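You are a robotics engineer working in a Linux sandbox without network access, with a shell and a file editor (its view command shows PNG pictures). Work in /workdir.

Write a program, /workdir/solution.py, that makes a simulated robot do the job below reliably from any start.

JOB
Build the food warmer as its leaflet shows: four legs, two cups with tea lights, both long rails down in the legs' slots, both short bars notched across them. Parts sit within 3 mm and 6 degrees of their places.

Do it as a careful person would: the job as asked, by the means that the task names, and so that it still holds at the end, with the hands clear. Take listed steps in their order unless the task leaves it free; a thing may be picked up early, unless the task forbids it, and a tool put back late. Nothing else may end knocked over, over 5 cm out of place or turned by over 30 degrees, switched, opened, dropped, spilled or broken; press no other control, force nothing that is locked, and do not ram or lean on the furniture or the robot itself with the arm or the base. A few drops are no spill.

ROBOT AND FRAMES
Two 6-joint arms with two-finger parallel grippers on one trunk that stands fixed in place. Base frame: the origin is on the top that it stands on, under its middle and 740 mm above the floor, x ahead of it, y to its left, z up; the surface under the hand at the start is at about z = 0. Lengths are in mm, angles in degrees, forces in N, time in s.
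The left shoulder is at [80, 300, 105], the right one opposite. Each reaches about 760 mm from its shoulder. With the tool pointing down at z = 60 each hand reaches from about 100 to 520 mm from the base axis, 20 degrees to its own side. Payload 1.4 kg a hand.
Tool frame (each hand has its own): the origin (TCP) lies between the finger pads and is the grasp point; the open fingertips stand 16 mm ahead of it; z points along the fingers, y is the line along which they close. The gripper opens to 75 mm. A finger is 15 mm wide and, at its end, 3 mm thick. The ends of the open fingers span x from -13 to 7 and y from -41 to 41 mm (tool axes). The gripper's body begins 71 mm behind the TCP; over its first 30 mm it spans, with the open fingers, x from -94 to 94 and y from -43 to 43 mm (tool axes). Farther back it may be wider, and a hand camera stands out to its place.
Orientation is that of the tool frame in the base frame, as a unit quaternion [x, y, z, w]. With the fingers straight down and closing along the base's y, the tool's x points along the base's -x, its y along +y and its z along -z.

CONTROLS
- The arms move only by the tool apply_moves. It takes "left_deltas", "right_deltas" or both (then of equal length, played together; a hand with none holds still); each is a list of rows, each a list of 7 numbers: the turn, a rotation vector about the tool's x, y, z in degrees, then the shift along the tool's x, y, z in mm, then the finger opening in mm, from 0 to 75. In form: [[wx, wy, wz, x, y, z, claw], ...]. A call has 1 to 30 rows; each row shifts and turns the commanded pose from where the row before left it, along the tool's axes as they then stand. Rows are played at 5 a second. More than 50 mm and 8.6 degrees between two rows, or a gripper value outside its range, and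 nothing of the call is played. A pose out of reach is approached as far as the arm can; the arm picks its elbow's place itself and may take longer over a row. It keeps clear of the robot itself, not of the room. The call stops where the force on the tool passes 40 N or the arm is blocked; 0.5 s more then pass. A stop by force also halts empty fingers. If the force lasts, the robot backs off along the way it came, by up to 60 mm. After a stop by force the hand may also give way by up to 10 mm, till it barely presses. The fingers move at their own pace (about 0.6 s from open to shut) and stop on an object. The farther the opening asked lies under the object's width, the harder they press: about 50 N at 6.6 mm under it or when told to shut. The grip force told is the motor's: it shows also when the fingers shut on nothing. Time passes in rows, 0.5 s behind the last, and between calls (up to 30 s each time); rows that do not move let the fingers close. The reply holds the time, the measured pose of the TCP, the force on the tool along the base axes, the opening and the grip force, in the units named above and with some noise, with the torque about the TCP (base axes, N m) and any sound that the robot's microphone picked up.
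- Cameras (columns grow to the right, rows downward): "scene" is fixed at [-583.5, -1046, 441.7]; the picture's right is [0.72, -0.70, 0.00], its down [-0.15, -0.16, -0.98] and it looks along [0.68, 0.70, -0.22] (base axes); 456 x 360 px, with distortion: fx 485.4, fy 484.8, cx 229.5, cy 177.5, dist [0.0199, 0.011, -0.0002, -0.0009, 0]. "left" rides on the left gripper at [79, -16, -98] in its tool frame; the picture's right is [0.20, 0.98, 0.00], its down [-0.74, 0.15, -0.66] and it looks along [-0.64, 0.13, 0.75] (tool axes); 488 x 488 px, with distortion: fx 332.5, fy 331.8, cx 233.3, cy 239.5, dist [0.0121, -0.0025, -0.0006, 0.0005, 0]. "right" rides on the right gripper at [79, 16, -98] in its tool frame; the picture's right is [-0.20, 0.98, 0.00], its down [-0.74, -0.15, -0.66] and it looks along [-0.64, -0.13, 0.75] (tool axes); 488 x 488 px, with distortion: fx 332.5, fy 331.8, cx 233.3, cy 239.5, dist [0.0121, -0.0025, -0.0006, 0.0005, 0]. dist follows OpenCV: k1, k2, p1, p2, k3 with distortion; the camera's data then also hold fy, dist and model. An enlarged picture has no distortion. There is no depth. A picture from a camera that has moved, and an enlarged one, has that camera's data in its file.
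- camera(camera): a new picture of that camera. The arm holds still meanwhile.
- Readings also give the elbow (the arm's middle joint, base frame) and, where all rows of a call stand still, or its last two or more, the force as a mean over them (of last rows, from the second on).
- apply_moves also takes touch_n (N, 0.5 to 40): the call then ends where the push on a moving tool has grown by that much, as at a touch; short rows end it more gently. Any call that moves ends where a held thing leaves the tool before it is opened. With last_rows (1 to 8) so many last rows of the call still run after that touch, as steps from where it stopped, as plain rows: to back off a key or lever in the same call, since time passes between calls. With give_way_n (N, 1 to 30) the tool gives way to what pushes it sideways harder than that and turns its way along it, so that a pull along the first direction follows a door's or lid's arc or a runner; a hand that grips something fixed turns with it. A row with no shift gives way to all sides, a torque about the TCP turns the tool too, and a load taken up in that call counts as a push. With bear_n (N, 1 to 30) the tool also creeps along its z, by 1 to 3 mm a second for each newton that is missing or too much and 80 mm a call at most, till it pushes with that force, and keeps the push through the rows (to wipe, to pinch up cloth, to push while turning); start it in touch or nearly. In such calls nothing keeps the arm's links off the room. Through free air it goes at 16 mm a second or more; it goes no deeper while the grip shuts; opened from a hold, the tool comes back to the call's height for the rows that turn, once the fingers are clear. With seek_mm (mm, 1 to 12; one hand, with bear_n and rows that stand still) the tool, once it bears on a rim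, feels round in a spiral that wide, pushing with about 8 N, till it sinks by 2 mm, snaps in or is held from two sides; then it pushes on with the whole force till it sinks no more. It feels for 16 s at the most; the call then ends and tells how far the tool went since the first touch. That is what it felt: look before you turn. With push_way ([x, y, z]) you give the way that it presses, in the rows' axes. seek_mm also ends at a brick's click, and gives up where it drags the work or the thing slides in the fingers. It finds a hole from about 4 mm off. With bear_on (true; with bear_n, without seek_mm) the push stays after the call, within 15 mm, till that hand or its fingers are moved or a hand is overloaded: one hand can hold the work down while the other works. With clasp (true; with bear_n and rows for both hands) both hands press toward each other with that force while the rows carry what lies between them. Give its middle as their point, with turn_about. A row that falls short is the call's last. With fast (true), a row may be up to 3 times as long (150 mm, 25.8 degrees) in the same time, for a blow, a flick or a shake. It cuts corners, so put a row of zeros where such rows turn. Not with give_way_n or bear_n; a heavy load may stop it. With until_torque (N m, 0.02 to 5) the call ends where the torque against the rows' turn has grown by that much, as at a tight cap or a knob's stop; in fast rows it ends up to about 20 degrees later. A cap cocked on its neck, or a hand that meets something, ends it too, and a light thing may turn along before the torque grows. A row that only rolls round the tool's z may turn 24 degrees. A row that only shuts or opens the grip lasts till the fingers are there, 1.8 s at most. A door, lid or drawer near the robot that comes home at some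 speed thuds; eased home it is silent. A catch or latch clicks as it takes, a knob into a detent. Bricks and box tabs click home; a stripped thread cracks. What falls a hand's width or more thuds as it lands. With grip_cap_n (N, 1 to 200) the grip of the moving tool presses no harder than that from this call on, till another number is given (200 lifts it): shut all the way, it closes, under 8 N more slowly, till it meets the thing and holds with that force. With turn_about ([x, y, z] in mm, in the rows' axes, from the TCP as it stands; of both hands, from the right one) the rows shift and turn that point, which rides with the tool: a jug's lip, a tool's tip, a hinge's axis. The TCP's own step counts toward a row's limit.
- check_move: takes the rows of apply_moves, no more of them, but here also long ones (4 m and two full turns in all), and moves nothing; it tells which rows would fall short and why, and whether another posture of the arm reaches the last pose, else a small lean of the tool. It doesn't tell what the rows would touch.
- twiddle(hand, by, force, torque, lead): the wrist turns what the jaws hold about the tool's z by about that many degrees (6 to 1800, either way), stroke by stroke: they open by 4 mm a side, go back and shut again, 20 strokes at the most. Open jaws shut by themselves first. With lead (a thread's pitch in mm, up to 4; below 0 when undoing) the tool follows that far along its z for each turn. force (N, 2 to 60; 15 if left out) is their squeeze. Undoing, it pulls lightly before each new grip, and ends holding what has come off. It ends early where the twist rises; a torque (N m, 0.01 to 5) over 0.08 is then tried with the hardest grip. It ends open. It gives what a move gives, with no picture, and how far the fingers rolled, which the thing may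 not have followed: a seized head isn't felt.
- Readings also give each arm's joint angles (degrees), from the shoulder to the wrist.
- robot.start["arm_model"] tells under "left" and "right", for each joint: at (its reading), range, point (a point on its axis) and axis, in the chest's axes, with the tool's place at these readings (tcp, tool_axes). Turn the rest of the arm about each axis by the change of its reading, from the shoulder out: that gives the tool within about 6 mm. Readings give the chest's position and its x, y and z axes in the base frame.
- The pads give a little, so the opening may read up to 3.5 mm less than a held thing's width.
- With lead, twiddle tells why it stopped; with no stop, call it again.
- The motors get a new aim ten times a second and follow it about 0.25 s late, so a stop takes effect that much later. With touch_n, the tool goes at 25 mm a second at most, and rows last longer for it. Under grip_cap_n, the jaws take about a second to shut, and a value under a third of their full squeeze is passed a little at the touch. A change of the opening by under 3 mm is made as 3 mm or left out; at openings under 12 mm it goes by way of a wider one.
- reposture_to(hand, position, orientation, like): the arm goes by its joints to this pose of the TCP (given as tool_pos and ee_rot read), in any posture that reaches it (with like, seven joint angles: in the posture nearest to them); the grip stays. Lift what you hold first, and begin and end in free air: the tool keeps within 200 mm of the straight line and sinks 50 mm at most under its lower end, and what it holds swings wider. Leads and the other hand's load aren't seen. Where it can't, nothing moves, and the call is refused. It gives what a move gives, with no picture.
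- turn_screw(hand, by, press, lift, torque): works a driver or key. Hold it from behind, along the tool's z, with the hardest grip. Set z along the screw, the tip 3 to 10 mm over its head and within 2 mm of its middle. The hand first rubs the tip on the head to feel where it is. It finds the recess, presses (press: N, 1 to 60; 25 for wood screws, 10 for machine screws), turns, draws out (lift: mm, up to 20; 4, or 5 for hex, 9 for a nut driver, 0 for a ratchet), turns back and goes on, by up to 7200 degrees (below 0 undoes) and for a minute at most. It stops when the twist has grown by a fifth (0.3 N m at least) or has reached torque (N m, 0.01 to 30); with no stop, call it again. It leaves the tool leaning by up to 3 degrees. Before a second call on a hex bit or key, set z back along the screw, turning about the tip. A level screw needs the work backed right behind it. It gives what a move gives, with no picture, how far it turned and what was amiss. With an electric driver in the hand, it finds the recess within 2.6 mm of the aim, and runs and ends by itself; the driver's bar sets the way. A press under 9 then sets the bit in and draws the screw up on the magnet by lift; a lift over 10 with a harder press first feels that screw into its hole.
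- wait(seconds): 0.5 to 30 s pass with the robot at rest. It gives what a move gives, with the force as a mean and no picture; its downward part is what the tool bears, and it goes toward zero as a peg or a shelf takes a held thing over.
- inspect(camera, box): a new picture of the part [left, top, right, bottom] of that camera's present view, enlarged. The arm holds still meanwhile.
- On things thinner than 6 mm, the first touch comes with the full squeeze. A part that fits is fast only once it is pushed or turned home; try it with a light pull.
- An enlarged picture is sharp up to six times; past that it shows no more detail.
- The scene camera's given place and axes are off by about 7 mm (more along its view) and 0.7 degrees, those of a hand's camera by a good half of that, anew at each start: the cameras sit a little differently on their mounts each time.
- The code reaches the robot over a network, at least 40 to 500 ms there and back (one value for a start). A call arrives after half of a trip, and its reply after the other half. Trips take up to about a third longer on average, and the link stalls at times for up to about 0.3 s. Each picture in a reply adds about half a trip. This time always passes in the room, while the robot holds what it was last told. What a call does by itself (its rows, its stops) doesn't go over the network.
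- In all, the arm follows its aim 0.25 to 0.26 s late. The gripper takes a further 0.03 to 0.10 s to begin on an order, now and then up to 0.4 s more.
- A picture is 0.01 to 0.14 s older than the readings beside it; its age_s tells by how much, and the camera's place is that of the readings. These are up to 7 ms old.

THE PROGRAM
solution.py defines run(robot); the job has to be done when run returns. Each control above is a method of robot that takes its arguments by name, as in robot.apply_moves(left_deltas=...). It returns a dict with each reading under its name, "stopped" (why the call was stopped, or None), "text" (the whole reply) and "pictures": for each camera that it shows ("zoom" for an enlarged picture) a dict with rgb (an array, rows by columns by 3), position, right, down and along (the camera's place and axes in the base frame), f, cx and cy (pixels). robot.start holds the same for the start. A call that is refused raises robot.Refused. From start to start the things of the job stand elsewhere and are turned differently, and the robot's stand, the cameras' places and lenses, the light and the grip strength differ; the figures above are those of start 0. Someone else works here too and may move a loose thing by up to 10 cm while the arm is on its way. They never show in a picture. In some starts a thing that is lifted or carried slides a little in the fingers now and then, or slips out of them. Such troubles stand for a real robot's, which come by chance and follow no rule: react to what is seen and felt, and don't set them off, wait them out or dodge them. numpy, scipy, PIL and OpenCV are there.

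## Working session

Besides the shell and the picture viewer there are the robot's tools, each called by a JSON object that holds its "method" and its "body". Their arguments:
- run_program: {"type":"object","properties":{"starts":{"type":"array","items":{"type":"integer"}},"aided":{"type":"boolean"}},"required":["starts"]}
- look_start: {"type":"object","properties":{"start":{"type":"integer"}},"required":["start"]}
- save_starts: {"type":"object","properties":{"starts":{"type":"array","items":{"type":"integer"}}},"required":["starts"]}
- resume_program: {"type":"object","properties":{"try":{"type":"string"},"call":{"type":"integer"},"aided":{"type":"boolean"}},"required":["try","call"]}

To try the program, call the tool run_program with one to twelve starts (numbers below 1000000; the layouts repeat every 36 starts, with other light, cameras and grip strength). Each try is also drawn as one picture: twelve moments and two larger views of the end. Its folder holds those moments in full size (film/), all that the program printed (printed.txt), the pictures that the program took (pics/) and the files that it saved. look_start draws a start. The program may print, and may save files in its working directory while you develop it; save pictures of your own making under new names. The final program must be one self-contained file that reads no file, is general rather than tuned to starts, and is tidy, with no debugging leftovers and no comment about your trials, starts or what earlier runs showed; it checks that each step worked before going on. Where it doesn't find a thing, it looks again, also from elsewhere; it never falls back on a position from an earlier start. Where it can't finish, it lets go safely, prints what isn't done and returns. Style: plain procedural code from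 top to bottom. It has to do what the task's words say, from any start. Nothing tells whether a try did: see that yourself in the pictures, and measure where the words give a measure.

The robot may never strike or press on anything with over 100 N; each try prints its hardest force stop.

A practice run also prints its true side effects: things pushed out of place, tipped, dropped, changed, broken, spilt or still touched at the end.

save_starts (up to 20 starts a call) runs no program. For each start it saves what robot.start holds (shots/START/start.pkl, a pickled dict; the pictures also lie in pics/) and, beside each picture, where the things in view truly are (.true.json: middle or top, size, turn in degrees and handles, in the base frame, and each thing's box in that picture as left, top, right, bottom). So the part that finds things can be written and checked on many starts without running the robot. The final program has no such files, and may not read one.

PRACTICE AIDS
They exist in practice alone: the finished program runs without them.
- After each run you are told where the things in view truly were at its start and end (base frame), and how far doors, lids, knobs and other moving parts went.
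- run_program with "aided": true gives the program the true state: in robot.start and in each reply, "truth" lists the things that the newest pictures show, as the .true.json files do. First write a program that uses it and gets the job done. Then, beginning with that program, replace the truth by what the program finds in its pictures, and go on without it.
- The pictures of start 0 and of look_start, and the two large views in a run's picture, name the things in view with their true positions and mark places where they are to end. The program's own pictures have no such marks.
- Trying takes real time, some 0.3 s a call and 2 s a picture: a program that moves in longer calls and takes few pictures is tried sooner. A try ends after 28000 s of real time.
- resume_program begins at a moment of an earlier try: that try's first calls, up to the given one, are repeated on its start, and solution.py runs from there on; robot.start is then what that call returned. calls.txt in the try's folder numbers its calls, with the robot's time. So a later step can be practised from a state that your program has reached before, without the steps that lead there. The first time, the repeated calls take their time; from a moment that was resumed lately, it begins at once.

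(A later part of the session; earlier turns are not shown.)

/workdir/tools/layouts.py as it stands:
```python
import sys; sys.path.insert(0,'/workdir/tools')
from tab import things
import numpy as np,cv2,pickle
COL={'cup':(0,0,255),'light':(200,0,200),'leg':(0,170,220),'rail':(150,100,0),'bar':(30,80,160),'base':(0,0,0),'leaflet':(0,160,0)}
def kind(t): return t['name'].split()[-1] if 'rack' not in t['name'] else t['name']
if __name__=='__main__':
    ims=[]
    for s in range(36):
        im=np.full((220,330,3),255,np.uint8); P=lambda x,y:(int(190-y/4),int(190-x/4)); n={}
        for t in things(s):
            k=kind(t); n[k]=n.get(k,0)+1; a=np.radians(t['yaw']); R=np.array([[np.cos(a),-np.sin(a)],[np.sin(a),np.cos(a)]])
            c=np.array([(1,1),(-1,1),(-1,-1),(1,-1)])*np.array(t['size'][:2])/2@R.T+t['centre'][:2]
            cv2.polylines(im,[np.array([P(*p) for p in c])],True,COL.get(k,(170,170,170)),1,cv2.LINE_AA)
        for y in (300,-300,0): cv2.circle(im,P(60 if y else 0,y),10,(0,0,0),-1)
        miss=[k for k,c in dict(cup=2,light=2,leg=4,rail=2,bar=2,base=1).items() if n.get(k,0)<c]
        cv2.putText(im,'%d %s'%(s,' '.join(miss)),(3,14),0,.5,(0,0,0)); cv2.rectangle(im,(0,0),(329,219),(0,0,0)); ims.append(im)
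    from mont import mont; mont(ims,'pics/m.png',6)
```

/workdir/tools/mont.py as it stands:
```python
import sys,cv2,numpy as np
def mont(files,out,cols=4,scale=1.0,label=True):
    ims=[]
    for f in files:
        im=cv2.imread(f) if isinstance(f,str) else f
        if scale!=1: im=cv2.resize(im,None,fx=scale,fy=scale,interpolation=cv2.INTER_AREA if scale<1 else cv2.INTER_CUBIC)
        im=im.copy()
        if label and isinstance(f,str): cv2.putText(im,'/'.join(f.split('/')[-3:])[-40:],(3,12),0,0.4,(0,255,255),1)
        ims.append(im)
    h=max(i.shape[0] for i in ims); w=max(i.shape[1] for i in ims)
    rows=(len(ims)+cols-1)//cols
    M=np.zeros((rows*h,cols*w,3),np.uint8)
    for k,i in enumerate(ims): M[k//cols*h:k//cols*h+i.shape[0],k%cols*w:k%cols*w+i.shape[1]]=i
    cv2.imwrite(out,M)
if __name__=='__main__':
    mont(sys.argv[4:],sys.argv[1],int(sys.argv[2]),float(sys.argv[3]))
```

```bash
cd /workdir && cat src/i_look.py && cat src/j_work.py
```

```text
# ---------------------------------------------------------------- looking

FOLDED, STRETCHED = (-36, 8, 81, -24, -108), (-12, -18, 76, -36, -108)
SWEEP = [(swing, *STRETCHED) for swing in (-25, 5, 35, 65, 95)] + [(swing, *FOLDED) for swing in (125, 90, 55, 20, -15, -48)]
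# Poses in which a part may be taken for what it seemed to be.
ALIKE = {kind: [np.eye(4), shift(0, 0, SIZE[kind][2]) @ turn(0, 180)] for kind in GATES}
ALIKE["leg"] += [pose @ turn(2, 90) for pose in ALIKE["leg"]]
# The share of its edges by which a part is known.
ENOUGH = dict(cup=0.42, light=0.3, leg=0.4, rail=0.42, bar=0.42)
# How far a rack reaches around a part that stands in it.
RACKS = dict(leg=(24, 24, 28), rail=(40, 60, 8), bar=(40, 60, 8))


def mirrored(hand, joints):
    return np.array(joints, float) * (1 if hand == "left" else np.array([-1, 1, 1, 1, -1, -1]))


def rise(hand):
    """Lifts a hand straight up out of unknown surroundings, and parks it."""
    play(hand, raised(hand, angles(hand), np.arange(20, max(290 - true_pose(hand)[2, 3], 21), 30)))
    play(hand, [parked(hand)])
    anchor(hand)


def sweep(hand, openings):
    """Pictures from high above of all that lies around an arm. The fingers hide other spots as their opening changes."""
    park(hand)
    views = []
    for posture, claw in zip(SWEEP, itertools.cycle(openings)):
        play(hand, [mirrored(hand, posture)], None if hand in state["held"] else claw, rest=3)
        views.append(photo(hand))
    play(hand, [parked(hand)])
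    return views


def on_warmer():
    return [part for part in state["parts"] if "place" in part]


def warmer_shape(apart_from=None):
    """The shape of the base with all that sits in it."""
    edges, solids = [SHAPES["base"][0]], list(SHAPES["base"][1])
    for part in on_warmer():
        if part is not apart_from:
            own, pose = SHAPES[part["kind"]][0], part["on_base"]
            edges.append(np.c_[at(pose, own[:, :3]), at(pose, own[:, 3:6]), own[:, 6], own[:, 7:] @ pose[:3, :3].T])
            solids += placed(SHAPES[part["kind"]][1], pose)
    return np.concatenate(edges), solids


def solids_near(point, apart_from=None):
    """The solids of base, parts and holding fingers that may hide something at this point."""
    near = [(part["kind"], pose_of(part)) for part in state["parts"] if part is not apart_from] + [("base", base_pose())]
    solids = [solid for kind, pose in near if distance(point, part_block(kind, pose)) < 130 for solid in placed(SHAPES[kind][1], pose)]
    return solids + [solid for hand in state["held"] for solid in placed(finger_shape(state["opening"][hand])[1], true_pose(hand))]


def see_base(views, others=(), apart_from=None):
    """Where the base lies as judged from the arm's present posture, or None. The calibration learns from it."""
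    fits = []
    for widening in (1, 9):
        fits.append(fit(views, warmer_shape(apart_from), [base_pose()], widening * base_doubt(views[0]), others))
        if fits[0][2] > 0.55:
            break
    seen, covariance, share = max(fits, key=lambda result: result[2])
    if share < 0.35:
        return None
    in_camera = inv(views[0]["pose"]) @ seen
    learn_from_base(views[0], seen, covariance)
    return [locate_view(view) for view in views][0]["pose"] @ in_camera


def find_base(views):
    """Looks for the base anywhere in these views, and tells whether it was found."""
    before = state["errors"][36:].copy(), state["doubts"].copy()
    for _, patch in patches(from_above(views, (DARK, GREY), (13,)), 112, 80)[:4]:
        state["errors"][36:] = *patch[:2, 3], before[0][2] + (yaw_of(patch) - before[0][2] + 90) % 180 - 90
        state["doubts"][36:], state["doubts"][:, 36:] = 0, 0
        state["doubts"][36:, 36:] = np.diag([15, 15, 4]) ** 2
        if any(see_base([view]) is not None for view in best_views(views, "base", base_pose())[:3]):
            return True
    state["errors"][36:], state["doubts"] = before
    return False


def look_from(hand, postures):
    views = []
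    for joints in postures:
        travel(hand, joints)
        views.append(photo(hand))
    return views


def calibrate(hand, views):
    """Learns an arm's errors from the base, seen in the given views and from further postures."""
    for view in best_views(views, "base", base_pose())[:4]:
        see_base([locate_view(view)])
    target = base_pose()[:3, 3]
    for joints in viewpoints(hand, target, 240, 480, 6, floor=150) or viewpoints(hand, target, 480, 700, 4, floor=150):
        views += look_from(hand, [joints])
        see_base(views[-1:])
    park(hand)


def survey(openings):
    """Calibrates both arms and finds the base, the parts and what else stands around."""
    for hand in SIDE:
        rise(hand)
    views = {hand: sweep(hand, openings) for hand in SIDE}
    for hand in SIDE:
        calibrate_mount(hand, [view for view in views[hand] if view["opening"] > 70])
        views[hand] = [locate_view(view) for view in views[hand]]
    if not any(find_base(views[hand]) for hand in SIDE) and not look_for("base"):
        raise RuntimeError("the base was not found")
    state["fixtures"] = leaflet_blocks(views["left"] + views["right"])
    for hand in SIDE:
        calibrate(hand, views[hand])
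    views = [locate_view(view) for hand in SIDE for view in views[hand]]
    for kind in GATES:
        find(kind, views, strays=False)
    dbg.parts()  #DBG
    state["racks"] = [block(shift(*part["pose"][:2, 3], 0) @ turn(2, yaw_of(part["pose"])), *RACKS[kind])
                      for kind in RACKS for part in loose(kind) if tilt_of(part["pose"]) < 20 and (kind == "leg" or part["pose"][2, 3] > 4)]
    # The work keeps to the stretch of the table that the kit lies on. Other things stand to the right of it.
    things = [(part["kind"], part["pose"]) for part in state["parts"]] + [("base", base_pose())]
    ends = np.array([at(pose, (x * SIZE[kind][0], 0, 0))[1] for kind, pose in things for x in (1, -1)])
    state["stretch"] = ends.min(), ends.max()
    state["fixtures"] = leaflet_blocks(views) + [block(shift(500, ends.min() - 365, 0), 170, 300, 215),
                                                 block(shift(300, ends.min() - 365, 0), 100, 300, 80)]
    dbg.keep(views)  #DBG


def seen_points(view, kind, pose):
    return at(pose, edge_points(view, SHAPES[kind], pose, view["gripper"], 4)[0])


def look_at(hand, kind, pose):
    """A picture, and an enlarged one of the part at this pose and of what lies just under it."""
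    view = photo(hand)
    points = seen_points(view, kind, pose)
    return [view] + ([close_up(view, np.r_[points, points - (0, 0, 10)], 16)] if len(points) else [])


def lengthwise(kind, pose, step):
    """Guesses along a long part, since a fit does not slide far that way."""
    return list(pose @ shift(step * np.array([0, -1, 1, -2, 2, -3, 3] if SIZE[kind][0] > 50 else [0]), 0, 0))


def sight(hand, part, spread):
    """Measures a loose part that should be in sight, within about so many mm of where it was.
    A slim part is taken not to stand on its head, and a thin one not to lean by itself."""
    kind, pose = part["kind"], part["pose"]
    others, guesses = solids_near(middle(kind, pose), part), lengthwise(kind, pose, 2 + spread / 3)
    view = photo(hand)
    yaw = 0.1 if SIZE[kind][3] else spread * min(30 / SIZE[kind][0], 1)
    roll = 0.4 if kind in ("rail", "bar") and tilt_of(pose) < 10 else 1.5
    frame = inv(pose) @ shift(*middle(kind, pose)) @ turn(2, yaw_of(pose) if kind in ("rail", "bar") else 0)
    covariance = doubt((spread / len(guesses) ** 0.5, spread, spread / 2, roll, 1.5, yaw), frame)
    pose, _, share = fit([view], SHAPES[kind], guesses, covariance, others)
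    points = seen_points(view, kind, pose)
    if len(points):
        guesses = [alike for alike in pose @ np.array(ALIKE[kind]) if SIZE[kind][3] or tilt_of(alike) < 140]
        covariance = doubt((1.5, 1.5, 2, roll, 1.5, min(yaw, 3)), frame)
        pose, _, share = fit([view, close_up(view, points)], SHAPES[kind], guesses, covariance, others)
    dbg.say("sight", share, dbg.off(kind, pose))  #DBG
    if share < ENOUGH[kind]:
        forget(part)
        raise RuntimeError(f"a {kind} is no longer where it was")
    part["pose"] = pose


def forget(part):
    """Drops a part from the list unless it is held, and remembers where to look for it."""
    if all(part is not held for held in state["held"].values()):
        state["last_seen"][part["kind"]] = middle(part["kind"], part["pose"])
        state["given_up"].append((part["kind"], middle(part["kind"], part["pose"])))
        state["parts"] = [other for other in state["parts"] if other is not part]


def see_held(hand, views):
    """Measures how the part lies in the hand. It can only have slid and turned between the pads."""
    part = state["held"][hand]
    kind, tool = part["kind"], views[0]["tool"]
    views = [dict(view, pose=views[0]["pose"], gripper=views[0]["gripper"]) for view in views]
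    pads, gripped = tool @ shift(*PAD), shift(*-PAD) @ inv(part["grasp"])
    x, _, z, _, angle, _ = untwist(shift(*-PAD - part["bias"]) @ part["in_hand"] @ inv(gripped))
    slid, others = shift(x, 0, z) @ turn(1, angle) @ gripped, solids_near(tool[:3, 3], part)
    pose, _, share = fit(views, HELD_SHAPES[kind], [pads @ slid], doubt((1.5, 0.3, 1.5, 0.4, 2, 0.4), inv(slid)), others)
    if share < 0.68:
        down = -pads[2, :3] * (1, 0, 1)
        guesses = [pads @ shift(*way * down) @ turn(1, angle) @ slid for way in (0, 12, 24) for angle in (0, -18, 18)]
        moved, _, moved_share = fit(views, HELD_SHAPES[kind], guesses + lengthwise(kind, pose, 4),
                                    doubt((4, 0.3, 5, 0.4, 8, 0.4), inv(slid)), others)
        if moved_share > share + 0.04:
            pose, share = moved, moved_share
            dbg.say("SLID", kind, share, untwist(inv(pads) @ pose @ inv(gripped)))  #DBG
    if share < 0.45:
        raise RuntimeError(f"the {kind} has moved in the hand")
    part["in_hand"] = shift(*part["bias"]) @ inv(tool) @ pose


def measure(hand):
    """Measures the held part, and gives the pose of the base under it."""
    part = state["held"][hand]
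    for _ in range(2):
        views = look_at(hand, part["kind"], pose_of(part))
        see_held(hand, views)
        base = see_base(views, placed(SHAPES[part["kind"]][1], pose_of(part)))
        if base is not None:
            return base
    state["last_seen"]["base"] = base_pose()[:3, 3]
    raise RuntimeError("the base is no longer where it was")


def look_for(kind):
    """Looks for a thing around where it was last seen, and then everywhere. Tells whether it was found."""
    spot = state["last_seen"].pop(kind, base_pose()[:3, 3]) * (1, 1, 0)
    views = []
    for hand, everywhere in itertools.product(sorted(SIDE, key=lambda hand: -SIDE[hand] * spot[1]), (False, True)):
        park(OTHER[hand])
        views += sweep(hand, (10, 75, 75)) if everywhere else look_from(hand, viewpoints(hand, spot, 240, 450, 4, floor=150))
        dbg.looked(kind, views)  #DBG
        if kind != "base":
            find(kind, [locate_view(view) for view in views], strays=True)
            dbg.parts()  #DBG
        if views and (find_base(views) if kind == "base" else not missing(kind)):
            return True
    return False


# ---------------------------------------------------------------- taking and putting

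# How well a part has to be lined up over a rim, and how far it can be off once it sits: along and about x, y and z.
LEEWAY = dict(cup=(0.6, 0.6, 2, 2, 2, 20), light=(0.8, 0.8, 2, 2.5, 2.5, 20), leg=(0.6, 0.6, 2, 1.5, 1.5, 1.7),
              rail=(1.4, 0.7, 2, 2, 0.8, 0.4), bar=(1, 1, 2, 2, 1.2, 0.8))
PLAY = dict(cup=(0.6, 0.6, 0.3, 0.3, 0.3, 0.1), light=(1.2, 1.2, 0.3, 0.3, 0.3, 0.1), leg=(0.4, 0.4, 0.15, 0.2, 0.2, 1),
            rail=(0.8, 0.5, 0.2, 2, 0.1, 0.3), bar=(0.8, 0.8, 0.2, 2, 0.15, 0.5))
GRIP = dict(cup=25, light=15, leg=200, rail=200, bar=200)
HOVER, UP, PATIENCE = 4.5, np.array([0, 0, 1.0]), 30
# How a part that stands on a rim is rubbed about: along x, along y and about z.
RUBS = {kind: [(0, 0, 0), (2.5, 0, spin), (-2.5, 0, -spin), (0, 2.5, spin), (0, -2.5, -spin)]
        for kind, spin in dict(cup=0, light=0, leg=4).items()}
RUBS["rail"] = RUBS["bar"] = [(0, 0, 0), (3.5, 0, 0), (-3.5, 0, 0)] + [(0, 2.5 * y, 1.6 * spin) for y, spin in CORNERS]


def line_up(hand, tool, leeway, tries=16):
    """Settles the tool at a pose, judged by the error at its pads."""
    goal = readings_for(hand, tool)
    settle(hand, goal, slopes_of(hand, goal, shift(*PAD)) / np.c_[[2, 1.2, 1.5, 1.5, 3, 1.5]] / leeway, tries)


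def approach(hand, part, grasp, opening, way=UP):
    """Brings a hand over a part and measures that from near by. Tells whether it lies as was planned for."""
    kind, planned = part["kind"], part["pose"]
    tool = planned @ grasp
    state["tried"].append((hand, readings_for(hand, tool)))
    over = middle(kind, planned) @ way + min(extent(kind, way @ planned[:3, :3]), SIZE[kind][2] + 25) / 2 + 10
    over -= (at(tool, hand_balls(hand, opening)[BODY_BALLS:, :3]) @ way).min()
    stands = [shift(*way * (max(over + back * tool[:3, 2] @ way, 0) + up)) @ tool @ shift(0, 0, -back)
              for up in (0, 30) for back in (70, 45, 20)]
    joints = readings_for(hand, np.array(stands))
    gaps = clearance(hand, joints, hand_balls(hand, 75), obstacles(hand, part))[0]
    merits = np.minimum(gaps, 12) + 3 * np.minimum(joint_room(joints), 0) - trunk_costs(hand, joints, 75)
    travel(hand, limited(joints[merits.argmax()]), 75)
    for spread in (8, 2):
        sight(hand, part, spread)
        change = untwist(inv(planned) @ part["pose"])
        if norm(change[:3]) > 35 or norm(change[3:]) > 15:
            return False
        if spread == 8:
            glide(hand, shift(*over * way) @ part["pose"] @ grasp, claw=opening)
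    line_up(hand, shift(*over * way) @ part["pose"] @ grasp, 2)
    return True


def take(hand, part, grasp):
    """Picks a part up, or takes it from the other hand."""
    kind, offered = part["kind"], OTHER[hand] in state["held"]
    width, way = extent(kind, grasp[:3, 1]), part["pose"][:3, 2] if offered else UP
    if not approach(hand, part, grasp, width + (SPARE if offered else spare_for(part["pose"])), way):
        return
    tool = part["pose"] @ grasp
    glide(hand, shift(*way) @ tool, 6)
    if (at(true_pose(hand), PAD) - at(tool, PAD)) @ way < 9:
        line_up(hand, tool, 1, 4)
    if norm(at(true_pose(hand), PAD) - at(tool, PAD)) > 5:
        glide(hand, shift(*way * 40) @ true_pose(hand), 6, free=False)
        forget(part)
        raise RuntimeError(f"something is in the way to a {kind}")
    relax(hand, claw=0, rest=6, grip_cap_n=GRIP[kind])
    dbg.say("gripped", kind, state["opening"][hand])  #DBG
    if not (2 if part["meant_for"] is None else width - 4) < state["opening"][hand] < width + 2.5:
        withdraw(hand, max(width, state["opening"][hand]), way * 40)
        forget(part)
        raise RuntimeError(f"the fingers missed a {kind}")
< truncated lines 298-302 >
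...(0, 0, 35) @ true_pose(hand), 4, free=False)


def drag(kind):
    """Drags a part that no hand can get around into the open, by pressing the fingertips on it."""
    plans = [plan for part, hand in next_up(kind) for plan in drag_plans(hand, part)]
    if not plans:
        for part in loose(kind):
            forget(part)
        raise RuntimeError(f"no {kind} is within reach")
    _, hand, part, press, way = min(plans, key=cost_of)
    dbg.say("DRAG", kind, hand, way[:3, 3])  #DBG
    park(OTHER[hand])
    if approach(hand, part, press, 0):
        tool = shift(0, 0, -9) @ part["pose"] @ press
        glide(hand, tool, 4, free=False)
        glide(hand, way @ tool, 4, free=False)
        glide(hand, shift(0, 0, 40) @ true_pose(hand), 6, free=False)
        part["pose"] = way @ part["pose"]


def holds(hand):
    return -4 < state["opening"][hand] - state["held"][hand]["width"] < 2.5


def relax(hand, **options):
    """Takes the push out of an arm without moving it."""
    play(hand, state["joints"][hand] + sag_and_drag(hand, angles(hand)[None])[0], **options)


def withdraw(hand, width, way):
    """Opens the fingers a little and draws them away."""
    relax(hand, rest=1)
    play(hand, [], claw=width + 12, rest=4)
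    glide(hand, shift(*way) @ true_pose(hand), 6, free=False)


def let_go(hand):
    part = state["held"][hand]
    part["pose"] = pose_of(part)
    del state["held"][hand]
    withdraw(hand, part["width"], UP * (50 if part["kind"] == "leg" else 30))


def put_down(hand):
    """Lets go of a part at a free spot of the table, upright or else as it lay, or failing that where it was picked up.
    One that was not held squarely has to be found anew."""
    part, blocks = state["held"][hand], obstacles(hand)
    kind, origin, square = part["kind"], part["origin"], part["meant_for"] is not None
    x, y, yaw = state["random"].uniform((150, state["stretch"][0], 0), (470, state["stretch"][1], 360), (600, 3)).T
    choices = []
    for least, rest in itertools.product((70, 40, 20), [np.eye(4)] * square + [shift(*-origin[:2, 3], -lowest(kind, origin)) @ origin]):
        spots = shift(x, y, 0) @ turn(2, yaw) @ rest
        points = at(spots, part_balls(kind, np.eye(4))[:, :3])
        choices.append(spots[np.min([distance(points, other).min(1) for other in blocks], 0) > least])
    for poses in filter(len, choices + [origin[None]]):
        costs, poses = reach_costs(hand, poses, inv(part["in_hand"])[None], part["width"] + 12, blocks, slack=3)
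        if costs[0] < np.inf:
            tool = poses[0] @ inv(part["in_hand"])
            dbg.say("PUT DOWN", kind, costs[0], untwist(poses[0]))  #DBG
            travel(hand, raised(hand, limited(readings_for(hand, tool)), [45])[0])
            glide(hand, tool, 4, free=False)
            let_go(hand)
            return None if square else forget(part)
    raise RuntimeError(f"there is no place to put a {kind} down")


def hand_over(giver, places):
    """Passes the held part to the other hand, which takes it the right way up."""
    part, taker = state["held"][giver], OTHER[giver]
    park(taker)
    _, joints, grasp = hand_over_plan(giver, part, part["in_hand"], taker_wishes(taker, part, places))
    if joints is None:
        put_down(giver)
        raise RuntimeError(f"a {part['kind']} cannot be brought to its place as it was held")
    travel(giver, joints)
    see_held(giver, look_at(giver, part["kind"], pose_of(part)))
    part["pose"], width = pose_of(part), part["width"]
    attempt(take, taker, part, grasp)
    empty = giver if taker in state["held"] else taker
    if empty == giver:
        withdraw(giver, width, -60 * true_pose(giver)[:3, 2])
    else:
        glide(taker, true_pose(taker) @ shift(0, 0, -50), 6, free=False)
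    park(empty)


def height_over(hand, seat):
    """How far the higher end of the held part is above its seat."""
    part = state["held"][hand]
    reach = 0.8 * SIZE[part["kind"]][0]
    return at(inv(seat) @ pose_of(part), [(reach, 0, 0), (-reach, 0, 0)])[:, 2].max()


def is_down(hand, seat, allowance=0):
    """Whether the held part has passed its last rim. Its middle is measured better than its ends."""
    part = state["held"][hand]
    return height_over(hand, seat) < 6 and (inv(seat) @ pose_of(part))[2, 3] < GATES[part["kind"]][-1] - 2 + allowance


def stroke_model(hand, seat, gate):
    """The joint angles from which the shoulder alone would swing the held part into a gate, and the weights of their errors."""
    part = state["held"][hand]
    goal = readings_for(hand, seat @ shift(0, 0, gate) @ inv(part["in_hand"]))
    slopes = slopes_of(hand, goal, part["in_hand"])
    shoulder = np.eye(6)[1] / slopes[2, 1]
    weights = slopes - np.outer((slopes @ shoulder) * (1, 1, 0, 1, 1, 1), slopes[2])
    return goal + HOVER * shoulder, weights / np.array(LEEWAY[part["kind"]])[:, None], shoulder


def pass_gate(hand, base, seat, gate):
    """Lines the held part up over a rim and swings it in. Gives the base's pose as last measured, or None if it would not line up."""
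    goal, weights, shoulder = stroke_model(hand, base @ seat, gate)
    for _ in range(4):
        if norm(weights @ (angles(hand) - goal)) > 7 and gate == GATES[state["held"][hand]["kind"]][0]:
            glide(hand, true_pose(hand, goal + 13 * shoulder), 6)
            settle(hand, goal + 10 * shoulder, weights / 3.5, 5)
        settle(hand, goal, weights)
        base = measure(hand)
        goal, weights, shoulder = stroke_model(hand, base @ seat, gate)
        dbg.say("hover", weights @ (angles(hand) - goal))  #DBG
        if norm(weights @ (angles(hand) - goal)) < 1.6:
            break
    if norm(weights @ (angles(hand) - goal)) > 4:
        return None
    for push in (3, 6):
        if height_over(hand, base @ seat) > gate - 2:
            lead(hand, [angles(hand) - (height_over(hand, base @ seat) - gate + push) * shoulder], free=False)
            dbg.say("stroke", untwist(inv(base @ seat) @ pose_of(state["held"][hand])))  #DBG
    return base


def lower(hand, seat):
    """Leads the held part down to its seat, and rubs it about where it comes to a stand too high."""
    part = state["held"][hand]
    height, end, rubs, stands = height_over(hand, seat), LET_GO[part["kind"]], RUBS[part["kind"]], 0
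    while height > end + 1 and stands < (1 if is_down(hand, seat) else len(rubs)):
        x, y, spin = rubs[stands]
        glide(hand, seat @ shift(x, y, max(height - 8, end - 3)) @ turn(2, spin) @ inv(part["in_hand"]), 3, free=False)
        height, last = height_over(hand, seat), height
        stands = 0 if height < last - 2 else stands + 1
        dbg.say("down", stands, untwist(inv(seat) @ pose_of(part)))  #DBG


def seat_for(hand, place):
    """The pose on the base in which a hand can bring its part to a place, or None."""
    part = state["held"][hand]
    costs, seats = place_costs(hand, part, place, inv(part["in_hand"])[None], slack=3)
    return inv(base_pose()) @ seats[0] if costs[0] < np.inf else None


def put(hand, place):
    """Sets the held part into its place and checks that it sits."""
    part = state["held"][hand]
    kind, seat, gate = part["kind"], seat_for(hand, place), GATES[part["kind"]][0]
    park(OTHER[hand])
    entry = limited(readings_for(hand, base_pose() @ seat @ shift(0, 0, gate) @ inv(part["in_hand"])))
    state["tried"].append((hand, entry))
    travel(hand, raised(hand, entry, [70 if kind == "leg" else 40])[0])
    if landmarks_seen(hand, true_pose(hand)) < 2:
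        see_held(hand, look_at(hand, kind, pose_of(part)))
        if seat_for(hand, place) is None:
            return
        glide(hand, base_pose() @ seat @ shift(0, 0, gate + 20) @ inv(part["in_hand"]))
    state["doubts"][36:, 36:] += np.diag([0.5, 0.5, 0.2]) ** 2
    base = measure(hand)
    for tried in range(4):
        if seat_for(hand, place) is None:
            return
        base = pass_gate(hand, base, seat, gate)
        if base is None:
            break
        lower(hand, base @ seat)
        base = measure(hand)
        height = height_over(hand, base @ seat)
        dbg.say("PASSED", kind, gate, "height", height, untwist(inv(base @ seat) @ pose_of(part)))  #DBG
        if norm((inv(base @ seat) @ pose_of(part))[:2, 3]) > max(4.5, gate / 3):
            break
        if is_down(hand, base @ seat, tried / 2):
            let_go(hand)
            glide(hand, true_pose(hand) @ shift(0, 0, -25), claw=75, free=False)
            return check(hand, part, place)
        gate = min(GATES[kind], key=lambda gate: abs(gate - height))
        if abs(gate - height) < 4 and gate > 5:
            # It stands on the rim, which tells how far it was misjudged along the line of sight.
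            ray = true_pose(hand)[:3, :3] @ (part["in_hand"][:3, 3] - state["mount"][hand][:3, 3])
            correction = 0.7 * (gate - height) * ray / min(ray[2], -0.6 * norm(ray)) @ true_pose(hand)[:3, :3]
            part.update(bias=part["bias"] + correction, in_hand=shift(*correction) @ part["in_hand"])
        glide(hand, shift(0, 0, gate + HOVER - height) @ true_pose(hand), 3, free=False)
    raise RuntimeError(f"a {kind} does not go in")


def sits(kind, pose, seat, eye):
    """Whether a pose is that of the seat, allowing for an error along the line of sight."""
    offset = min(inv(seat) @ pose @ SYMMETRY[kind], key=lambda offset: norm(untwist(offset)[3:]))
    ends = np.array([(x * SIZE[kind][0], 0, SIZE[kind][2]) for x in (0.7, -0.7)])
    seen = at(offset, ends)
    rays = unit(seen - at(inv(seat), eye))
    depths = (ends - seen)[:, 2:] / rays[:, 2:]
    return np.abs(depths).max() < 7 and np.abs(seen + depths * rays - ends).max() < 2.7 and norm(untwist(offset)[3:]) < 6


def judge(views, part, place):
    """The pose on the base of a part that sits in this place. If it does not, gives None and measures it as loose."""
    kind, nominal = PLACES[place]
    base = see_base(views, placed(SHAPES[kind][1], base_pose() @ nominal))
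    if base is None:
        return None
    seat, others = base @ seat_of(place), solids_near(at(base, nominal[:3, 3]), part)
    bound, _, bound_share = fit(views, SHAPES[kind], [seat], doubt(PLAY[kind]), others)
    guesses = [seat @ shift(0, 0, gate) for gate in GATES[kind]] + list(seat @ ALIKE[kind]) + [part["pose"]]
    free, _, share = fit(views, SHAPES[kind], guesses, doubt((2, 2, 2, 3, 2, 0.1 if SIZE[kind][3] else 2)), others)
    off = untwist(inv(base @ nominal) @ bound)
    dbg.say("CHECK", kind, bound_share, off, "free", share, untwist(inv(base @ nominal) @ free))  #DBG
    if max(share, bound_share) > 0.5 and sits(kind, bound if bound_share > share - 0.02 else free, seat, views[0]["pose"][:3, 3]):
        return nominal @ twist(off * (1, 1, 0, kind in ("rail", "bar"), 0, not SIZE[kind][3]))
    if share > part["share"]:
        part.update(pose=free, share=share)


def check(hand, part, place):
    """Looks whether a part sits in its place, from the side if it is flat or in doubt. Then it counts as part of the warmer."""
    kind, nominal = PLACES[place]
    target, part["share"] = base_pose() @ nominal, 0
    postures = viewpoints(hand, middle(kind, target), 170, 300, 2, floor=60, across=target[:3, 0])
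    for joints in [None] * (kind not in ("rail", "bar") or not postures) + postures:
        if joints is not None:
            travel(hand, joints)
        on_base = judge(look_at(hand, kind, target), part, place)
        if on_base is not None:
            return part.update(place=place, on_base=on_base)
    if part["share"] < 0.55:
        forget(part)
    raise RuntimeError(f"a {kind} does not sit in its place")


def open_places():
    """The places of the first kind of part that is not complete."""
    places = [place for place in range(len(PLACES)) if all(part["place"] != place for part in on_warmer())]
    return [place for place in places if PLACES[place][0] == PLACES[places[0]][0]]


def bring(hand, places):
    """Takes the held part to the place it was meant for or to another, passes it on, or puts it back for a new grip."""
    part = state["held"][hand]
    part["tries"] += 1
    if part["tries"] > 3 or part["meant_for"] is None:
        return put_down(hand)
    for place in sorted(places, key=lambda place: place != part["meant_for"]):
        if part["meant_for"] != OTHER[hand] and seat_for(hand, place) is not None:
            return put(hand, place)
    hand_over(hand, places)


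def after_slip(hand, places):
    """Looks whether a part that left the fingers has dropped into its place. Otherwise it has to be found anew.
    One that has only turned between the fingers is put down."""
    part = state["held"][hand]
    relax(hand, rest=6)
    if state["opening"][hand] > 2.5:
        return part.update(width=state["opening"][hand] + 1.5, meant_for=None)
    part["pose"] = pose_of(part)
    del state["held"][hand]
    park(hand)
    target = middle(part["kind"], part["pose"])
    for place in places:
        if norm((target - at(base_pose(), PLACES[place][1][:3, 3]))[:2]) < 25:
            for joints in viewpoints(hand, target, 170, 350, 1, floor=60):
                travel(hand, joints, 75)
                return check(hand, part, place)
    forget(part)


def next_step(places):
    kind = PLACES[places[0]][0]
    for hand in state["held"]:
        if not holds(hand):
            return after_slip(hand, places)
    for hand in list(state["adrift"]):
        park(hand)
    if "base" in state["last_seen"]:
        return look_for("base")
    for hand in state["held"]:
        return bring(hand, places)
    if missing(kind):
        look_for(kind)
    job = choose_job(places) or clearing_job(kind)
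    if not job:
        return drag(kind)
    part, hand, part["pose"], grasp, part["meant_for"] = job
    park(OTHER[hand])
    take(hand, part, grasp)


def attempt(step, *arguments):
    """Runs a step and tells whether it went through. Any trouble is printed."""
    try:
        step(*arguments)
    except (RuntimeError, state["robot"].Refused) as trouble:
        print(trouble)
        dbg.say("TROUBLE", trouble)  #DBG
        return False
    return True


def work():
    steps = 0
    while open_places() and steps < PATIENCE:
        dbg.checkpoint()  #DBG
        done = len(on_warmer())
        attempt(next_step, open_places())
        steps += 1
        if len(on_warmer()) > done:
            steps, state["tried"] = 0, []
    for hand in SIDE:
        if hand in state["held"]:
            attempt(put_down, hand)
        if hand in state["held"]:
            attempt(let_go, hand)
        attempt(park, hand)


def run(robot):
    begin(robot)
    if any(attempt(survey, openings) for openings in ((75, 75, 10), (10, 75, 75), (75, 10, 75))):
        work()
    left_over = [kind for place, (kind, _) in enumerate(PLACES) if all(part["place"] != place for part in on_warmer())]
    print("Not in place: " + ", ".join(left_over) if left_over else "The food warmer is built.")
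```

```bash
cd /workdir && cat tools/sv.py tools/fs.py tools/dbg.py; ls runs/030_start36 | head -40; ls runs/*/looked_*.pkl | wc -l
```

```text
import sys,glob,pickle,time,os; sys.path.insert(0,'/workdir/tools'); os.chdir('/workdir')
from lib import *
from layouts import kind as kind_of
from mont import mont
dbg.SAVE[0]=False; QUIET=[True]
_say=dbg.say; dbg.say=lambda *a: None if QUIET[0] else _say(*a)
FILES=sorted(glob.glob('runs/*/survey.pkl'))
def tpose(t):
    P=shift(*t['centre'])@turn(2,t['yaw'])
    if t['tilt']>45: P=P@turn(0,t['tilt'])
    return P@shift(0,0,-t['size'][2]/2)
def load(f):
    d=pickle.load(open(f,'rb')); state.clear()
    state.update(joints={}, opening={}, mount=dict(d['mount']), errors=np.zeros(39), parts=[], held={}, play={hand: np.zeros(6) for hand in SIDE}, doubts=np.diag(np.square(ARM_DOUBT * 2 + [1000, 1000, 100])))
    V=[dbg.unpack(v) for v in d['views']]
    return d,V
def truths(d,k): return [tpose(t) for t in d['truth'] if kind_of(t)==k]
def loadc(f):
    d,V=load(f); state.update(pickle.load(open(f.replace('survey','cal'),'rb'))); V=[locate_view(v) for v in V if v['focal']<350]
    return d,V
from sv import *
def lsv(f):
    d=pickle.load(open(f,'rb')); state.clear(); state.update(d['state']); state.setdefault('racks',[]); state.setdefault('given_mount',state['mount'])
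    V=[locate_view(dbg.unpack(v)) for v in d['views']]; return d,V
if __name__=='__main__':
  strays=sys.argv[1]=='1'
  for r in sys.argv[2:]:
    d,V=lsv(f'runs/{r}/surveyed.pkl'); dbg.TRUTH[:]=d['truth']; state['parts']=[]; t=time.time(); out=[]
    for kind in GATES: find(kind,V,strays)
    bad=[]
    for p in state['parts']:
        T=[t_ for t_ in d['truth'] if dbg.kind_of(t_)==p['kind']]; m=middle(p['kind'],p['pose'])
        e=min([norm(m-t_['centre']) for t_ in T] or [99])
        if e>12 or tilt_of(p['pose'])>6: bad.append(dbg.off(p['kind'],p['pose']))
    print(r,len(state['parts']),'%.0fs'%(time.time()-t),bad,flush=True)
import numpy as np, cv2, pickle, os, time
np.set_printoptions(precision=2,suppress=True,linewidth=170)
G={}; LOG=[]; N=[0]; T0=time.time(); CALLS=[0]; SAVE=[True]
def attach(g): G.clear(); G['g']=g
def say(*a):
    s=' '.join(('%.2f'%x if isinstance(x,(float,np.floating)) else str(x)) for x in a)
    if SAVE[0]:
        with open('dbg.txt','a') as f: f.write('[%3d %4.0fs] %s\n'%(CALLS[0],time.time()-T0,s))
    else: print(s)
def noted(r):
    st=G['g']['state']
    if 'aim' in st:
        LOG.append(dict(call=CALLS[0],aim={k:np.array(v) for k,v in st['aim'].items()},q=dict(st['joints']),r={k:v for k,v in r.items() if k not in('pictures','arm_model','truth')}))
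def overlay(v,shape,pose,bl,im=None,col=(0,255,0),step=5):
    g=G['g']
    if im is None: im=v['rgb'][:,:,::-1].copy()
    P,D=g['edge_points'](v,shape,pose,bl,step)
    for u in g['pixels'](v,g['at'](pose,P)): cv2.circle(im,(int(u[0]*16),int(u[1]*16)),8,col,-1,cv2.LINE_AA,4)
    return im
def fitted(views,shape,res,blockers,guess,cov=None):
    g=G['g']; N[0]+=1; kind=([k for k,s in list(g['SHAPES'].items())+list(g['HELD_SHAPES'].items()) if s is shape]+['warmer' if len(shape[0])>100 else 'fingers'])[0]
    say('fit',N[0],kind,'share',res[2],'off',g['untwist'](np.linalg.inv(guess)@res[0]),'sd',np.sqrt(np.diag(res[1])))
    if not SAVE[0]: return
    os.makedirs('fits',exist_ok=True)
    for i,(v,b) in enumerate(zip(views,blockers)):
        im=overlay(v,shape,res[0],b); cv2.putText(im,'%d %s %.2f'%(N[0],kind,res[2]),(4,482),0,0.5,(0,255,255),1)
        cv2.imwrite('fits/%03d_%d_%s.jpg'%(N[0],i,kind),im,[1,88])
    pickle.dump(dict(views=[pack(v) for v in views],kind=kind,shape=shape,res=res,blockers=blockers,guess=guess,cov=cov),open('fits/%03d.pkl'%N[0],'wb'))
def pack(v):
    d={k:x for k,x in v.items() if k not in('image','maps','rgb','labels')}; d['png']=cv2.imencode('.png',v['rgb'])[1]; return d
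def unpack(d):
    v=dict(d); v['rgb']=cv2.imdecode(d['png'],1); return v
class Wrap:
    def __init__(s,r): s.r=r; s.start=r.start; s.Refused=r.Refused; s.truth=r.start.get('truth'); seen_truth(s.truth)
    def __getattr__(s,k):
        f=getattr(s.r,k)
        def call(**kw):
            CALLS[0]+=1
            r=forced(f,kw) if k=='apply_moves' and HAZARD[0] else f(**kw)
            if 'truth' in r and r.get('pictures'): s.truth=r['truth']; seen_truth(s.truth)
            return r
        return call
def save(): pickle.dump(dict(log=LOG,led=LED),open('log.pkl','wb'))

LED=[]; TRUTH=[]
def led(hand,path,moving,way,free):
    st=G['g']['state']; LED.append(dict(call=CALLS[0],hand=hand,start=path[0],end=path[-1],n=len(path),moving=moving,way=way,free=free,aim=st['aim'][hand],q=st['joints'][hand],play=st['play'][hand],sag=st['sag'][hand],drag=st['drag'][hand]))
def kind_of(t): return t['name'].split()[-1] if 'rack' not in t['name'] else t['name']
NOW=[]
def seen_truth(T):
    NOW[:]=NOW[-12:]+[T or []]
    for t in T or []:
        TRUTH[:]=[o for o in TRUTH if not(o['name']==t['name'] and np.linalg.norm(np.subtract(o['centre'],t['centre']))<3)]+[t]
def off(kind,P):
    g=G['g']; T=[t for t in TRUTH if kind_of(t)==kind]; m=g['middle'](kind,P)
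    if not T: return '%s %s y%.0f t%.0f'%(kind,m.round(),g['yaw_of'](P),g['tilt_of'](P))
    t=min(T,key=lambda t:np.linalg.norm(m-t['centre']))
    return '%s(%.0f,%.0f) e%s y%.0f t%.0f'%(kind,*m[:2],(m-t['centre']).round(),0 if kind in('cup','light') else (g['yaw_of'](P)-t['yaw']+90)%180-90,g['tilt_of'](P))
def parts():
    g=G['g']; say('PARTS',*[off(p['kind'],g['pose_of'](p)) for p in g['state']['parts']],'base',g['state']['errors'][36:])
def keep(views):
    st=G['g']['state']; say('fixtures',*[np.linalg.inv(b[0])[:3,3] for b in st['fixtures']]); say('errors',st['errors'][:18],st['errors'][18:36])
    if SAVE[0]: pickle.dump(dict(views=[pack(v) for v in views],truth=TRUTH,state={k:v for k,v in st.items() if k not in('robot','reply')}),open('surveyed.pkl','wb'))
def checkpoint():
    st=G['g']['state']
    if not SAVE[0]: return
    os.makedirs('ck',exist_ok=True); say('CK',CALLS[0],'placed',len(G['g']['on_warmer']()),'held',[(h,p['kind']) for h,p in st['held'].items()])
    pickle.dump(dict(state={k:v for k,v in st.items() if k!='robot'},truth=TRUTH,calls=CALLS[0],n=N[0]),open('ck/%04d.pkl'%CALLS[0],'wb'))
def restore(robot,f):
    d=pickle.load(open(f,'rb')); st=G['g']['state']; st.clear(); st.update(d['state'],robot=robot); st.setdefault('given_up',[]); st.setdefault('tried',[]); TRUTH[:]=d['truth']; CALLS[0]=d['calls']; N[0]=d['n']
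def looked(kind,views):
    st=G['g']['state']
    if SAVE[0]: pickle.dump(dict(kind=kind,views=[pack(v) for v in views],truth=NOW,state={k:v for k,v in st.items() if k not in('robot','reply')}),open('looked_%04d.pkl'%CALLS[0],'wb'))

HAZARD=[0]; RNG=[None]; DROPS=[0]
def forced(f,kw):
    """practice only: lets a held part go in the middle of a move"""
    st=G['g']['state']
    if RNG[0] is None: RNG[0]=np.random.default_rng(int(abs(st['given_mount']['left'][0,3]+st['errors'][36])*1e4)+CALLS[0])
    for hand,part in st['held'].items():
        rows=kw.get(hand+'_deltas')
        if rows and rows[0][6]==0 and part.get('dropped',0)<1 and DROPS[0]<HAZARD[1]:
            for i,row in enumerate(rows):
                if RNG[0].random()<HAZARD[0]*(0.001+0.0004*np.linalg.norm(row[3:6])):
                    rows=[list(x) for x in rows[:i+2]]; w=min(part['width']+10,75)
                    for x in rows[i:]: x[6]=w
                    rows=(rows+[[0]*6+[w]]+[[0]*7]*4)[-30:] if len(rows)<=25 else None
                    if rows is None: break
                    r=dict(f(**{hand+'_deltas':rows})); r['stopped']='FORCED the held thing left the tool'; DROPS[0]+=1
                    say('DROP',part['kind'],hand,G['g']['pose_of'](part)[:3,3],r[hand+'_tool_pos'])
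                    return r
    return f(**kw)
calls.txt
ck
dbg.txt
film
film.png
fits
log.pkl
looked_0214.pkl
looked_0230.pkl
looked_0256.pkl
looked_0265.pkl
looked_0279.pkl
looked_0304.pkl
looked_0313.pkl
looked_0353.pkl
looked_0362.pkl
looked_0372.pkl
looked_0397.pkl
looked_0406.pkl
looked_0432.pkl
looked_0441.pkl
looked_0480.pkl
looked_0505.pkl
looked_0513.pkl
looked_0539.pkl
looked_0548.pkl
looked_0573.pkl
looked_0582.pkl
looked_0607.pkl
pics
printed.txt
solution.py
surveyed.pkl
136
```

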